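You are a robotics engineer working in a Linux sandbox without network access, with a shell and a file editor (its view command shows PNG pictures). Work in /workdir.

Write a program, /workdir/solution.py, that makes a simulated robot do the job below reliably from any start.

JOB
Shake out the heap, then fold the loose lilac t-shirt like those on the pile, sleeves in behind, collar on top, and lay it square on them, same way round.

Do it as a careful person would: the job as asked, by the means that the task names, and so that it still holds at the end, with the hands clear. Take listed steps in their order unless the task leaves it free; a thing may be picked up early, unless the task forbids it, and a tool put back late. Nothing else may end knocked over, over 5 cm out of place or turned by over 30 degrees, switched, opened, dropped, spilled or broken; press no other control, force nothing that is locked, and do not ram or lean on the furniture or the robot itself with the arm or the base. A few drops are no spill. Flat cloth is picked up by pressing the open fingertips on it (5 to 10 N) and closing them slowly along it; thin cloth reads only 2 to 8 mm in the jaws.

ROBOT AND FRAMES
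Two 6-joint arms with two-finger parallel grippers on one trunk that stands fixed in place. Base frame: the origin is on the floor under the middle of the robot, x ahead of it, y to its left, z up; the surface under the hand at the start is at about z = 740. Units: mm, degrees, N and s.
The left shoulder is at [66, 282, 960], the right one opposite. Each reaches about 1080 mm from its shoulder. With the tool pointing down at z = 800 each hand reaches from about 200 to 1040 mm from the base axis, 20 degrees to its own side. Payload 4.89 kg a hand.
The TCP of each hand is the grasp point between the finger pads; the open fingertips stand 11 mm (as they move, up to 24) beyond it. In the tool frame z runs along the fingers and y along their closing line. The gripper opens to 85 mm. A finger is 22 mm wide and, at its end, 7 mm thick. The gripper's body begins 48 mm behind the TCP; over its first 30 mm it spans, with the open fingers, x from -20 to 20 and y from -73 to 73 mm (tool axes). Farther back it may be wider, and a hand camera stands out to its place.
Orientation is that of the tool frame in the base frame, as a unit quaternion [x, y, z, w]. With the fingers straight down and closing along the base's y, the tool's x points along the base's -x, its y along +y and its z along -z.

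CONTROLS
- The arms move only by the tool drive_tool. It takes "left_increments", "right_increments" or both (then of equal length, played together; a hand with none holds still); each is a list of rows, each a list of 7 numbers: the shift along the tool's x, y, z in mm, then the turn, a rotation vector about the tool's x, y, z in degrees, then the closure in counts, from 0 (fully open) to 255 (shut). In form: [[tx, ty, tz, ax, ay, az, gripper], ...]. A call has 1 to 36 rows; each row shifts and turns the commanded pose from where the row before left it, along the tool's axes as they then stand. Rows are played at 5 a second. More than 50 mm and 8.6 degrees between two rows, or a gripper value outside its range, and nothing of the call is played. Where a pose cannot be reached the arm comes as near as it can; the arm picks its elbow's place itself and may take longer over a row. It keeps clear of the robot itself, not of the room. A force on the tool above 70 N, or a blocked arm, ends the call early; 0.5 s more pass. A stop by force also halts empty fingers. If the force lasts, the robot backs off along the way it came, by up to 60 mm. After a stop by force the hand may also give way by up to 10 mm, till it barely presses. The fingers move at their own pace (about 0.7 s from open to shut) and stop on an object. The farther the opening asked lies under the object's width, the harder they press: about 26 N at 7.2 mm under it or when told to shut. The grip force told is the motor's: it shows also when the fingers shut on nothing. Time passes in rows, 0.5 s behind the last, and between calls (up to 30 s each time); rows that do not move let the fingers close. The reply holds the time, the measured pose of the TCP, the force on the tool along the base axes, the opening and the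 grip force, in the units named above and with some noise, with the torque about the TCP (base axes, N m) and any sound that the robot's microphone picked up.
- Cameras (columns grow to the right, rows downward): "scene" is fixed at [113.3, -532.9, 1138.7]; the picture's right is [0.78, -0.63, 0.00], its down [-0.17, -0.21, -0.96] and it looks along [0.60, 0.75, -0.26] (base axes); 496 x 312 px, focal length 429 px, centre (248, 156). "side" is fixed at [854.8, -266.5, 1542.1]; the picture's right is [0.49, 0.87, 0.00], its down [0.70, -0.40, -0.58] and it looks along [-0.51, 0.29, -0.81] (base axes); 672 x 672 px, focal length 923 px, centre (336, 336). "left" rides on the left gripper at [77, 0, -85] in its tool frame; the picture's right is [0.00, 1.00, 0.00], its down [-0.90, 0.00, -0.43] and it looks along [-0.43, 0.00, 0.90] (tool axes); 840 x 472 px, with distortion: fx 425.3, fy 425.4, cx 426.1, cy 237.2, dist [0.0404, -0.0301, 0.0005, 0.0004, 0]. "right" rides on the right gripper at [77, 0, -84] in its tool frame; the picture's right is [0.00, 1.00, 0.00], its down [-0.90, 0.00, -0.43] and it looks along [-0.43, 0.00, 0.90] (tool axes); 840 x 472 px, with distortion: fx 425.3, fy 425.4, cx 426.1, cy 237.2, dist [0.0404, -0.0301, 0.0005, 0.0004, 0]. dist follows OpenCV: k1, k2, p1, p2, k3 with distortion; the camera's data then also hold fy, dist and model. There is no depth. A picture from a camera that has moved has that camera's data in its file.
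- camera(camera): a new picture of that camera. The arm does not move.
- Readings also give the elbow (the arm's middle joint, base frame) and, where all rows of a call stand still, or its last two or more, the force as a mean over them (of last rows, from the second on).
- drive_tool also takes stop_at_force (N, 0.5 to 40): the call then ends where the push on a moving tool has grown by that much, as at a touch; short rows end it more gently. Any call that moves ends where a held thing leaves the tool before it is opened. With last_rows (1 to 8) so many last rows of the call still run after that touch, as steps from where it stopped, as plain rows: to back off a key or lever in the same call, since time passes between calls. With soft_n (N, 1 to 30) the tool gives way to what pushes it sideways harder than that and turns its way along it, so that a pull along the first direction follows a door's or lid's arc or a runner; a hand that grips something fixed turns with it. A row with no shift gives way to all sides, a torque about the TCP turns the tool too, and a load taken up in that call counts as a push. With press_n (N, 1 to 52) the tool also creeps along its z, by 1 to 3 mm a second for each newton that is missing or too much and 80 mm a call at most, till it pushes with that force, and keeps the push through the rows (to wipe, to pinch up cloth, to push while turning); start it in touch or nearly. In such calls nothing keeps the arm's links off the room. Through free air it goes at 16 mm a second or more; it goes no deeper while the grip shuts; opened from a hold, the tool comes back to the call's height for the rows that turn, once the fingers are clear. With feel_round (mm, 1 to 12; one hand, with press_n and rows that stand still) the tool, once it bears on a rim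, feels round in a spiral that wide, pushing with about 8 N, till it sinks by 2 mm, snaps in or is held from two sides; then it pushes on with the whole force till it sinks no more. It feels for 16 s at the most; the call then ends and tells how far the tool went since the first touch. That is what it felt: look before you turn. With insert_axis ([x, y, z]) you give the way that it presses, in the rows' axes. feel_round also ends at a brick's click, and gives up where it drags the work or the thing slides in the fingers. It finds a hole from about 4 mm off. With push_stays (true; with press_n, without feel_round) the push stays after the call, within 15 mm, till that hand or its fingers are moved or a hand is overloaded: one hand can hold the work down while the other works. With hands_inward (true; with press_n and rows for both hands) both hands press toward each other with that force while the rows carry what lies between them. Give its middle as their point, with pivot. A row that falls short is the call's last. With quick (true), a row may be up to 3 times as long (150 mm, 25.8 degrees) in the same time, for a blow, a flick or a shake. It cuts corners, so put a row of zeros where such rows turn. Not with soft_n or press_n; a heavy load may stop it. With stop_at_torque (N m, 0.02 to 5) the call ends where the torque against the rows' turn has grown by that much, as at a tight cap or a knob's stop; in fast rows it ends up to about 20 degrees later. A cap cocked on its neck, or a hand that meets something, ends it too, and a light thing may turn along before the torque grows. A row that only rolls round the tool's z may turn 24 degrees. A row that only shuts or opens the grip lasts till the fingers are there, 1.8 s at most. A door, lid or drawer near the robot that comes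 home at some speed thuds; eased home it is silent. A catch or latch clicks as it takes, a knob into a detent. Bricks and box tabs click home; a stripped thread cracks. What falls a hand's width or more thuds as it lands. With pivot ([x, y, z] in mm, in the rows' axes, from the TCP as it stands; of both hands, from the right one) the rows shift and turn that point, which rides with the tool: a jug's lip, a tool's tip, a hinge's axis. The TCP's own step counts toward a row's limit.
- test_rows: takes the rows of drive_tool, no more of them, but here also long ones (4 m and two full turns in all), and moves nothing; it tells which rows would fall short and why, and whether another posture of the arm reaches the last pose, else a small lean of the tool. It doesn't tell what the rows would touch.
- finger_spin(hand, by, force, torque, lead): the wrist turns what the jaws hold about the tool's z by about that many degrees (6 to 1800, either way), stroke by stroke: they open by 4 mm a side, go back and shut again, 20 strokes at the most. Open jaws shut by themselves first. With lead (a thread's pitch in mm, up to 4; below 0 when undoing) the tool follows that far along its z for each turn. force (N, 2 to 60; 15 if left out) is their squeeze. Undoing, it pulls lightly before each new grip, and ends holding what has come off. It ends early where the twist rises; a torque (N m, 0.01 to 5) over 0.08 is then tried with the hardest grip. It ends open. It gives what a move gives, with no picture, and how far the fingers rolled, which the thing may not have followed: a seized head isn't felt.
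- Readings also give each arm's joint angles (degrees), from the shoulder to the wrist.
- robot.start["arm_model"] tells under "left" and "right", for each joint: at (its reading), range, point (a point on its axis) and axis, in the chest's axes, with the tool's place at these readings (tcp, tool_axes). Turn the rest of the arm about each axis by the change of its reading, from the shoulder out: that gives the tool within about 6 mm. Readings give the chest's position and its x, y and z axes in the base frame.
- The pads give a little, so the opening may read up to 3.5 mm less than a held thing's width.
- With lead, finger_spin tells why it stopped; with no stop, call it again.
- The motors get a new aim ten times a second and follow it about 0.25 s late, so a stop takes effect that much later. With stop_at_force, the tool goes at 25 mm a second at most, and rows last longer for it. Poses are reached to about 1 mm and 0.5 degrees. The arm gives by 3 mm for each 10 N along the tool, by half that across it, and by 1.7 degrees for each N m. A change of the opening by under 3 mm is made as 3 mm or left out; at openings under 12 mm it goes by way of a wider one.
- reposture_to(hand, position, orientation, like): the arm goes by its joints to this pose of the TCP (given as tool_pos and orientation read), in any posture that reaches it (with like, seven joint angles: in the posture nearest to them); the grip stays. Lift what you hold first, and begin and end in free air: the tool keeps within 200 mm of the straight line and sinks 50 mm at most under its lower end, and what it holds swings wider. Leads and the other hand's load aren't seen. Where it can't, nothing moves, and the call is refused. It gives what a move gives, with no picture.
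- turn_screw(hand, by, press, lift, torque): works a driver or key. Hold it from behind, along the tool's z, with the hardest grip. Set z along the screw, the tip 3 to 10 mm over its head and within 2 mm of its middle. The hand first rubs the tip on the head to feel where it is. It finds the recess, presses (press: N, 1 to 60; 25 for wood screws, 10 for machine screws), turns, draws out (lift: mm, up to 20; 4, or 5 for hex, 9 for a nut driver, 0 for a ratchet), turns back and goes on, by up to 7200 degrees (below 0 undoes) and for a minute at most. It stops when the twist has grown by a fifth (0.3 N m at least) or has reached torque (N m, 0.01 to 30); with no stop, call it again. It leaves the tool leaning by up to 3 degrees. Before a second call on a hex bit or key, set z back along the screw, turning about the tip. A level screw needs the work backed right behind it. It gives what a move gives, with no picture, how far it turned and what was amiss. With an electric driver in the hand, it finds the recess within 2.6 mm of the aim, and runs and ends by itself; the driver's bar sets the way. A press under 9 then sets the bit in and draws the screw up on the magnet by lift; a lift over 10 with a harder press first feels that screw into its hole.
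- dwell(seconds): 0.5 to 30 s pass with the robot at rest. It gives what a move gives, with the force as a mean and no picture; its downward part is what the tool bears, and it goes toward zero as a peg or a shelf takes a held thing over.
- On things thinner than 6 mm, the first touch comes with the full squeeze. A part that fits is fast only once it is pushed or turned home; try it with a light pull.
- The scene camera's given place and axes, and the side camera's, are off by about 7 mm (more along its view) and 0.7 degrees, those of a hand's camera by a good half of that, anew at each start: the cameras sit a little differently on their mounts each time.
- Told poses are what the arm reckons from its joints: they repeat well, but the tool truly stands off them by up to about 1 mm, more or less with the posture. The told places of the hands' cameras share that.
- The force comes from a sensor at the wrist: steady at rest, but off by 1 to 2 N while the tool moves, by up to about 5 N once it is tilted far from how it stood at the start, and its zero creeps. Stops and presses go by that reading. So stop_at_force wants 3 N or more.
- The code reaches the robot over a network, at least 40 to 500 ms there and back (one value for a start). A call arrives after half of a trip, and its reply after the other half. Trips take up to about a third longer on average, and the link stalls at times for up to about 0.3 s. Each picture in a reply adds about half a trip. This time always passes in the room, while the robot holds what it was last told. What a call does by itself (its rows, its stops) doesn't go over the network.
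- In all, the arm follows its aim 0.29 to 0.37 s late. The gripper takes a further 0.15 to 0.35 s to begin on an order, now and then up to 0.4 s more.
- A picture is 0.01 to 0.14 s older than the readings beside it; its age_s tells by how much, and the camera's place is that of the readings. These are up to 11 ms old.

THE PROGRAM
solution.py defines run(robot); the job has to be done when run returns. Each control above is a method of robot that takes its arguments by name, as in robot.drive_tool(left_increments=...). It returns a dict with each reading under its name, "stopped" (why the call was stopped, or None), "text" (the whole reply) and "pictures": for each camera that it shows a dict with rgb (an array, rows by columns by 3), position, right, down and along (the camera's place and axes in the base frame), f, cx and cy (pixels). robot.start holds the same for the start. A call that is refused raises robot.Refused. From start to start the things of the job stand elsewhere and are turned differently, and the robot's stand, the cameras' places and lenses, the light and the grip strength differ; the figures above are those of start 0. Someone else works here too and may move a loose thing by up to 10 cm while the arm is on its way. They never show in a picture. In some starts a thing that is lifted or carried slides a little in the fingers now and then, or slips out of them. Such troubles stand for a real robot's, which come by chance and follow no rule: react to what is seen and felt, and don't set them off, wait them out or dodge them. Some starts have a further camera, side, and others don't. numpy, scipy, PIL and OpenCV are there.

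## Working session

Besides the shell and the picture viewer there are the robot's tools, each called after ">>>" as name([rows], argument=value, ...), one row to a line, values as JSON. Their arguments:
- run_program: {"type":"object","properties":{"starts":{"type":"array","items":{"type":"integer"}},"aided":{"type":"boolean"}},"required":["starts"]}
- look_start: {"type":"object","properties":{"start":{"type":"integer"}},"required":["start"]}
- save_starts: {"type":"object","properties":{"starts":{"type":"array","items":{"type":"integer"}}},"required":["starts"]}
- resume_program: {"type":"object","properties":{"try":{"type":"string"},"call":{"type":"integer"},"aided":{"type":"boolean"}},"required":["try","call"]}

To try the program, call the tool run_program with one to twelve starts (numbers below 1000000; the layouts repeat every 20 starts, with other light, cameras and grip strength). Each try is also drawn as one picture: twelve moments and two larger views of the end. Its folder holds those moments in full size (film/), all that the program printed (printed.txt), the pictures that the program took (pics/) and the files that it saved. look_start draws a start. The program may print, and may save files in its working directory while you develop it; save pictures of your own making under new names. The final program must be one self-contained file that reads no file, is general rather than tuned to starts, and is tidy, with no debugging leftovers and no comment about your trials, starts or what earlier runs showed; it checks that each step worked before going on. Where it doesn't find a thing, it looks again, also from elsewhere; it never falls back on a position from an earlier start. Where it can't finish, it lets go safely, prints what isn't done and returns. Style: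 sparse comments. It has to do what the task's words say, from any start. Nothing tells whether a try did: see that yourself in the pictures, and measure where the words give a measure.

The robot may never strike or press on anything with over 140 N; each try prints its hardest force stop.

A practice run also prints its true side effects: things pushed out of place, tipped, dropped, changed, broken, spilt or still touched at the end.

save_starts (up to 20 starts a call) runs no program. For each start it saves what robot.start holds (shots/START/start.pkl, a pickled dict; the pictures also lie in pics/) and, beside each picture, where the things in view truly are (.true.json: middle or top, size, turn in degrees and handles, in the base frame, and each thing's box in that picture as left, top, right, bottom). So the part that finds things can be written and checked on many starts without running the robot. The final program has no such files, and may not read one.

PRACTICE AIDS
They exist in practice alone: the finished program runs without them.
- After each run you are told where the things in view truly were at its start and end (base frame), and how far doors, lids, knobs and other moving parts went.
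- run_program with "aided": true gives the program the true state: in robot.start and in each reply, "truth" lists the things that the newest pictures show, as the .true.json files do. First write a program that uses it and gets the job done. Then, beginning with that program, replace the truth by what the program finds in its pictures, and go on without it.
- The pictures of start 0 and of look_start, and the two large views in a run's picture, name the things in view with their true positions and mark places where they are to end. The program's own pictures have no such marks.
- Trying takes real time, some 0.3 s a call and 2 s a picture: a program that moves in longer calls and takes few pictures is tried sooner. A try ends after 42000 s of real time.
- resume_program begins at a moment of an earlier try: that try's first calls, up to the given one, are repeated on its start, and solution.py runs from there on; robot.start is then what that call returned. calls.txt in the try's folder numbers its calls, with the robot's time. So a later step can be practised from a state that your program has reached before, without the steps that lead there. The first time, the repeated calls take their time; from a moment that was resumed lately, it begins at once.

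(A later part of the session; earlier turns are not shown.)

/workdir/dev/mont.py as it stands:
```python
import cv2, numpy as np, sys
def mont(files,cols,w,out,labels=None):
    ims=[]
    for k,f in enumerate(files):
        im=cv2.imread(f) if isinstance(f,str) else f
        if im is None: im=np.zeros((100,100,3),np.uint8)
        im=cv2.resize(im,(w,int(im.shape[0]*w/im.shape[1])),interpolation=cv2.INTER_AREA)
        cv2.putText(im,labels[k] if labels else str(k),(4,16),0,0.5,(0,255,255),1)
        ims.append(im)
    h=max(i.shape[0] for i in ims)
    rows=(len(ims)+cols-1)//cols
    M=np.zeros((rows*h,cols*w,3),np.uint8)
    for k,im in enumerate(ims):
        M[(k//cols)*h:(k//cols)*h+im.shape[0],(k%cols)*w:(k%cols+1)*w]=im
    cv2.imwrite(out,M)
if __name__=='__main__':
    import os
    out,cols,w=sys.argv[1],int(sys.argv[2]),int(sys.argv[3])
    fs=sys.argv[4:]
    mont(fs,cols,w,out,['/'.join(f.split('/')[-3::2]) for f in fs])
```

View /workdir/dev/m.png

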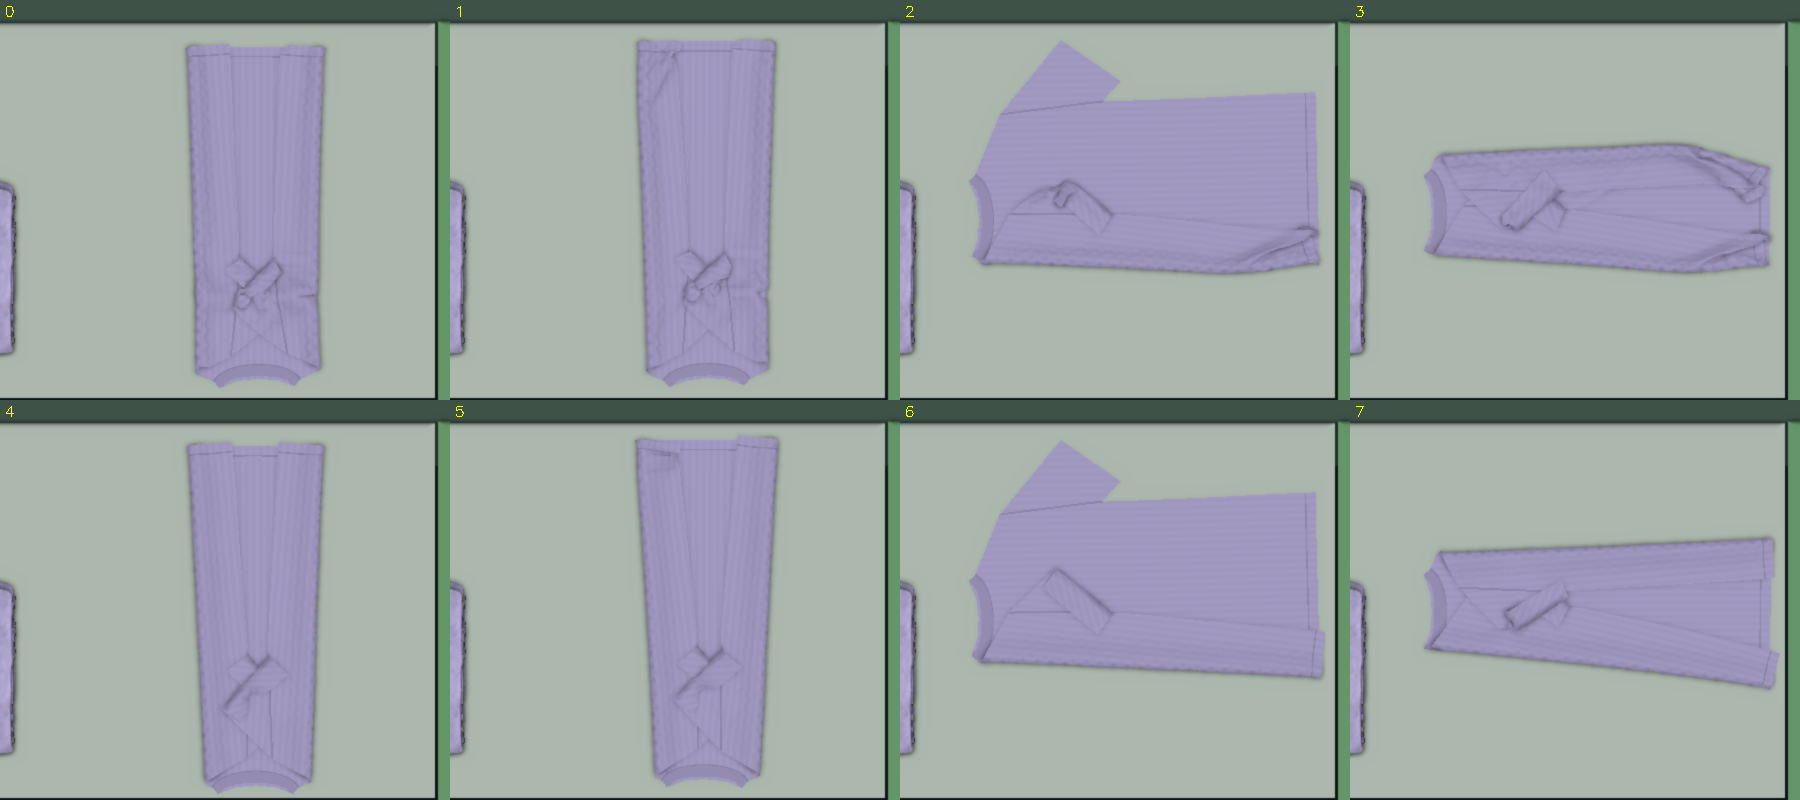

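```bash
cd /workdir; ls -la . dev runs
```

```text
.:
total 40
drwxr-xr-x  7 agent agent 4096 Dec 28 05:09 .
drwxr-xr-x 22 root  root  4096 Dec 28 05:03 ..
drwxr-xr-x  2 agent agent 4096 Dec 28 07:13 dev
drwxr-xr-x  2 agent agent 4096 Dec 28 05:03 pics
drwxr-xr-x 23 agent agent 4096 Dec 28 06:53 runs
drwxr-xr-x 22 agent agent 4096 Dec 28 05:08 shots
-rw-r--r--  1 agent agent 7485 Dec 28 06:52 solution.py
drwxr-xr-x  3 agent agent 4096 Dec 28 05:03 start0

dev:
total 14208
drwxr-xr-x 2 agent agent    4096 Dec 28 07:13 .
drwxr-xr-x 7 agent agent    4096 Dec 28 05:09 ..
-rw-r--r-- 1 agent agent    6056 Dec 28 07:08 a_motion.py
-rw-r--r-- 1 agent agent    1347 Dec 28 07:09 c1.py
-rw-r--r-- 1 agent agent     925 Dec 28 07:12 c2.py
-rw-r--r-- 1 agent agent    9959 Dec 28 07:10 cloth.py
-rw-r--r-- 1 agent agent    3078 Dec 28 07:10 f1.py
-rw-r--r-- 1 agent agent    1502 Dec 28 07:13 f2.py
-rw-r--r-- 1 agent agent     575 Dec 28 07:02 go.py
-rw-r--r-- 1 agent agent    1220 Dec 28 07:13 h.py
-rw-r--r-- 1 agent agent    7222 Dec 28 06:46 jit.py
-rw-r--r-- 1 agent agent    1602 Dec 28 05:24 kin.py
-rw-r--r-- 1 agent agent    4346 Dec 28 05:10 lib.py
-rw-r--r-- 1 agent agent  593329 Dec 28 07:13 m.png
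-rw-r--r-- 1 agent agent 2726679 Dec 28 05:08 m_left.png
-rw-r--r-- 1 agent agent 2573530 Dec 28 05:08 m_right.png
-rw-r--r-- 1 agent agent 3175363 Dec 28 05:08 m_scene.png
-rw-r--r-- 1 agent agent 5212811 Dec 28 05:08 m_side.png
-rw-r--r-- 1 agent agent   16583 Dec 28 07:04 mock.py
-rw-r--r-- 1 agent agent    2328 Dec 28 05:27 mock0.py
-rw-r--r-- 1 agent agent     847 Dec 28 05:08 mont.py
-rw-r--r-- 1 agent agent    1111 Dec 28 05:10 p1.py
-rw-r--r-- 1 agent agent     422 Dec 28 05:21 p2.py
-rw-r--r-- 1 agent agent   10633 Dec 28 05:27 p3.py
-rw-r--r-- 1 agent agent    3139 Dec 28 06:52 p4.py
-rw-r--r-- 1 agent agent  106081 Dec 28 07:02 piletex.png
-rw-r--r-- 1 agent agent     750 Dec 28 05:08 summ.py
-rw-r--r-- 1 agent agent    1243 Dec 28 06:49 t1.py
-rw-r--r-- 1 agent agent    1011 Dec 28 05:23 util.py
-rw-r--r-- 1 agent agent     461 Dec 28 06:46 v1.py
-rw-r--r-- 1 agent agent     459 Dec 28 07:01 v2.py
-rw-r--r-- 1 agent agent     506 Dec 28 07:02 v3.py

runs:
total 92
drwxr-xr-x 23 agent agent 4096 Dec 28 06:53 .
drwxr-xr-x  7 agent agent 4096 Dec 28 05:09 ..
drwxr-xr-x  4 agent agent 4096 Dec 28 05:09 002_start0
drwxr-xr-x  4 agent agent 4096 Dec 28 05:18 003_start0
drwxr-xr-x  4 agent agent 4096 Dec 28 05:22 004_start1
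drwxr-xr-x  4 agent agent 4096 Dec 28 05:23 004_start10
drwxr-xr-x  4 agent agent 4096 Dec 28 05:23 004_start12
drwxr-xr-x  4 agent agent 4096 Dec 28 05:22 004_start13
drwxr-xr-x  4 agent agent 4096 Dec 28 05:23 004_start16
drwxr-xr-x  4 agent agent 4096 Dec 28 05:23 004_start17
drwxr-xr-x  4 agent agent 4096 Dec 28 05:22 004_start18
drwxr-xr-x  4 agent agent 4096 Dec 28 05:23 004_start2
drwxr-xr-x  4 agent agent 4096 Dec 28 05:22 004_start3
drwxr-xr-x  4 agent agent 4096 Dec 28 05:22 004_start5
drwxr-xr-x  4 agent agent 4096 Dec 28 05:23 004_start7
drwxr-xr-x  4 agent agent 4096 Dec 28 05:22 004_start9
drwxr-xr-x  4 agent agent 4096 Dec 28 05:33 005_start0
drwxr-xr-x  4 agent agent 4096 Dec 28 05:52 005_start13
drwxr-xr-x  4 agent agent 4096 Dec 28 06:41 005_start15
drwxr-xr-x  4 agent agent 4096 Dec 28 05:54 005_start19
drwxr-xr-x  4 agent agent 4096 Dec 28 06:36 005_start4
drwxr-xr-x  4 agent agent 4096 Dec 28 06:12 005_start7
drwxr-xr-x  4 agent agent 4096 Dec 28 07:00 006_start0
```

```bash
cd /workdir/dev; cat a_motion.py; cat h.py; cat f2.py
```

```text
"""Shakes out a heaped t-shirt, folds it like those on the pile and lays it on them."""
import cv2
import numpy as np
from scipy.spatial.transform import Rotation as Rot

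HANDS = ("left", "right")
SIDE = {"left": 1, "right": -1}
TABLE = 740.0
DOWN = Rot.from_quat([0, 1, 0, 0])
SHUT = 0.0
WIDE = 85.0


class Setback(Exception):
    """A step did not work; the shirt has to be taken up afresh."""


def unit(v):
    return np.asarray(v, float) / max(np.linalg.norm(v), 1e-9)


def heading(v):
    return np.degrees(np.arctan2(v[1], v[0]))


def toward(angle):
    return np.array([np.cos(np.radians(angle)), np.sin(np.radians(angle))])


def left_of(v):
    return np.array([-v[1], v[0]])


def wrap(angle, period=360):
    return (angle + period / 2) % period - period / 2


def at(xy, height):
    return np.array([xy[0], xy[1], TABLE + height])


def turned(yaw=0.0, pitch=0.0):
    """Fingers down, tipped forward by pitch, then turned about the vertical by yaw."""
    return Rot.from_euler("yz", [-pitch, yaw], degrees=True) * DOWN


def finger_length(gap):
    """How far the fingertips stand beyond the TCP."""
    return np.interp(gap, [25, 39, 52, 64, 85], [24.5, 23, 21, 18.4, 11.5])


def arm_plane(hand, p):
    """Heading of the arm's vertical plane, and the distance of p along it."""
    d = np.array([p[0] - 60, p[1] - 420 * SIDE[hand]])
    r = max(np.linalg.norm(d), 140)
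    return heading(d) + SIDE[hand] * np.degrees(np.arcsin(127 / r)), np.sqrt(r * r - 127 ** 2)


TILTS = np.arange(-40.0, 96.0, 0.5)


def best_tilt(hand, p, spare=45.0):
    """The least lean of the tool in the arm's plane that leaves the arm some reach to spare.

    Returns the lean and what is then left of the reach (below 0: out of reach)."""
    s, c = np.sin(np.radians(TILTS)), np.cos(np.radians(TILTS))
    out, up = arm_plane(hand, p)[1] - 242 * s, p[2] - 960 + 242 * c
    outer = 814 - np.hypot(out - 100 * c, up - 100 * s)
    inner = out - np.interp(up, [200, 400], [252, 130])
    cost = np.abs(TILTS) + 0.05 * np.maximum(spare - outer, 0) ** 2 + 0.2 * np.maximum(12 - inner, 0) ** 2
    i = np.argmin(cost)
    return TILTS[i], min(outer[i], inner[i] + 10)


def leaning(hand, p, yaw, tilt=None):
    """Fingers down and turned by yaw, then leant along the arm as far as it takes to reach p."""
    tilt = best_tilt(hand, p)[0] if tilt is None else tilt
    axis = np.append(left_of(toward(arm_plane(hand, p)[0])), 0)
    return Rot.from_rotvec(-tilt * axis, degrees=True) * turned(yaw)


def within_reach(hand, p):
    """p, drawn toward the arm's base if it lies too far out."""
    p = np.array(p, float)
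    while best_tilt(hand, p)[1] < 3 and arm_plane(hand, p)[1] > 500:
        p[:2] -= 4 * unit(p[:2] - [60, 420 * SIDE[hand]])
    return p


class Arms:
    """Moves both hands through waypoints given in the base frame."""

    def __init__(self, robot):
        self.robot = robot
        self.now = robot.start
        self.opening = {h: WIDE for h in HANDS}
        self.yaw = {h: heading(self.rot(h).apply([0, 1, 0])) - 90 for h in HANDS}

    def pos(self, hand):
        return np.array(self.now[hand + "_tool_pos"], float)

    def rot(self, hand):
        return Rot.from_quat(self.now[hand + "_orientation"])

    def force(self, hand):
        return np.array(self.now[hand + "_contact_force"], float)

    def holds(self, hand):
        return self.opening[hand] == SHUT and self.now[hand + "_finger_gap"] > 0.9

    def drive(self, rows, **options):
        self.now = self.robot.drive_tool(**{h + "_increments": r for h, r in rows.items()}, **options)
        for h, r in rows.items():
            self.opening[h] = WIDE * (1 - r[-1][6] / 255)
        return self.now["stopped"]

    def still(self, hands, rows=1, opening=None, **options):
        grip = {h: round(255 * (1 - (self.opening[h] if opening is None else opening) / WIDE)) for h in hands}
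        return self.drive({h: [[0, 0, 0, 0, 0, 0, grip[h]]] * rows for h in hands}, **options)

    def go(self, *legs, step=90.0):
        """Each leg maps a hand to a position or to a dict with pos, yaw, tilt, rot and opening.

        A leg may also give its own step (mm per row) or a least number of rows."""
        hands = [h for h in HANDS if any(h in leg for leg in legs)]
        state = {h: (self.pos(h), self.rot(h), self.opening[h]) for h in hands}
        rows = {h: [] for h in hands}
        for leg in legs:
            goal = dict(state)
            for h in set(hands) & set(leg):
                want = leg[h] if isinstance(leg[h], dict) else {"pos": leg[h]}
                rot, pos = want.get("rot"), state[h][0]
                self.yaw[h] = want.get("yaw", self.yaw[h])
                if "pos" in want:
                    pos = within_reach(h, want["pos"])
                    rot = leaning(h, pos, self.yaw[h], want.get("tilt")) if rot is None else rot
                goal[h] = (pos, state[h][1] if rot is None else rot, want.get("opening", state[h][2]))
            spin = {h: (state[h][1].inv() * goal[h][1]).as_rotvec(degrees=True) for h in hands}
            n = max(leg.get("rows", 1), *(np.linalg.norm(spin[h]) / 20 for h in hands),
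                    *(np.linalg.norm(goal[h][0] - state[h][0]) / leg.get("step", step) for h in hands))
            n = int(np.ceil(n - 1e-3))
            for h in hands:
                (p, r, _), (q, _, opening) = state[h], goal[h]
                for i in range(n):
                    frame = r * Rot.from_rotvec(spin[h] * i / n, degrees=True)
                    row = np.concatenate([frame.inv().apply((q - p) / n), spin[h] / n])
                    rows[h].append([*map(float, row), round(255 * (1 - opening / WIDE))])
            state = goal
        for i in range(0, len(rows[hands[0]]), 36):
            part = {h: rows[h][i:i + 36] for h in hands}
            quick = any(np.linalg.norm(r[:3]) > 49.9 or np.linalg.norm(r[3:6]) > 8.5 for h in hands for r in part[h])
            if self.drive(part, **({"quick": True} if quick else {})):
                break
        return self.now["stopped"]
import sys, mock, numpy as np, cv2
from a_motion import *
from mont import mont
class H:
    def __init__(s,flat,layout=4,**kw):
        kw.setdefault('mu',0.6); kw.setdefault('muc',0.5)
        s.r=mock.Robot(layout,None,flat=flat,**kw); s.a=Arms(s.r); s.c=s.r.c; s.ims=[]; s.near=s.r.near
    def shot(s,crop=(170,620)): s.ims.append(s.r.top(None)[:400,crop[0]:crop[1],::-1])
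    def P(s,u,v):
        w=np.exp(-np.linalg.norm(s.c.uv[:,:2]-[u,v],axis=1)**2/150); return (w@s.c.x/w.sum())[:2]
    def pinch(s,spots,opening=42):
        a=s.a
        for h,(p,ang) in spots.items():
            az=arm_plane(h,p)[0]; a.yaw[h]=az+wrap(ang-90-az,180)
        a.go({h:dict(pos=at(p,120),opening=opening) for h,(p,_) in spots.items()},{h:at(p,45+s.r.ground(at(p,0))-740) for h,(p,_) in spots.items()})
        a.still(spots,2,press_n=6); a.still(spots,1,SHUT)
    def free(s,hands=HANDS,o=45):
        s.a.still(hands,1,o); s.a.go({h:s.a.pos(h)+[0,0,100] for h in hands})
def pair(mid,d,w,z): return {h:at(mid+SIDE[h]*w/2*left_of(d),z) for h in HANDS}
def arc(p,q,lift=0.7,ts=(30,60,90,120,150,180),end=33):
    R=np.linalg.norm(q-p)/2
    return [at((p+q)/2+(p-q)/2*np.cos(t),end+lift*R*np.sin(t)) for t in np.radians(ts)]
from h import *
out=[]
for bend in (0.0005,0.002):
    s=H(([950,-110],180,False),bend=bend); a=s.a; d=np.array([1.,0]); n=left_of(d); c0=np.array([600,-110.])
    mir=lambda p,h,k=143: p-2*((p-c0)@n-SIDE[h]*k)*n
    T=dict(zip(HANDS,sorted([s.P(325,505),s.P(-325,505)],key=lambda p:-p[1])))
    s.pinch({h:(T[h],0) for h in HANDS})
    A={h:arc(T[h],mir(T[h],h,150)) for h in HANDS}
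    a.go(*[{h:A[h][i] for h in HANDS} for i in range(2)],*[{'left':p} for p in A['left'][2:]],step=45); a.still(['left'],1,45)
    a.go({'left':a.pos('left')+[0,60,160]},{'left':a.pos('left')+[0,330,260]},*[{'right':p} for p in A['right'][2:]],step=60); s.free(['right']); s.shot()
    C={h:np.array([930,-110+SIDE[h]*218.]) for h in HANDS}
    T=dict(zip(HANDS,sorted([s.P(220,18),s.P(-220,18)],key=lambda p:-p[1])))
    s.pinch({h:(T[h],0) for h in HANDS})
    A={h:arc(T[h],mir(C[h],h,146)) for h in HANDS}
    a.go(*[{h:A[h][i] for h in HANDS} for i in range(6)],step=35); s.free(); s.shot()
    s=s; out+=s.ims
    s=H(([620,-430],90,False),bend=bend); a=s.a; n=np.array([1.,0]); c0=np.array([620,0.])
    for k in (-1,1):
        T={'left':sorted([s.P(325,505),s.P(-325,505)],key=lambda p:-p[0]*k)[0],'right':sorted([s.P(220,18),s.P(-220,18)],key=lambda p:-p[0]*k)[0]}
        s.pinch({h:(T[h],90) for h in HANDS})
        A={h:arc(T[h],T[h]-2*((T[h]-c0)@n-k*148)*n) for h in HANDS}
        a.go(*[{h:A[h][i] for h in HANDS} for i in range(6)],step=45); s.free(); s.shot()
    out+=s.ims
mont(out,4,450,'m.png')
```

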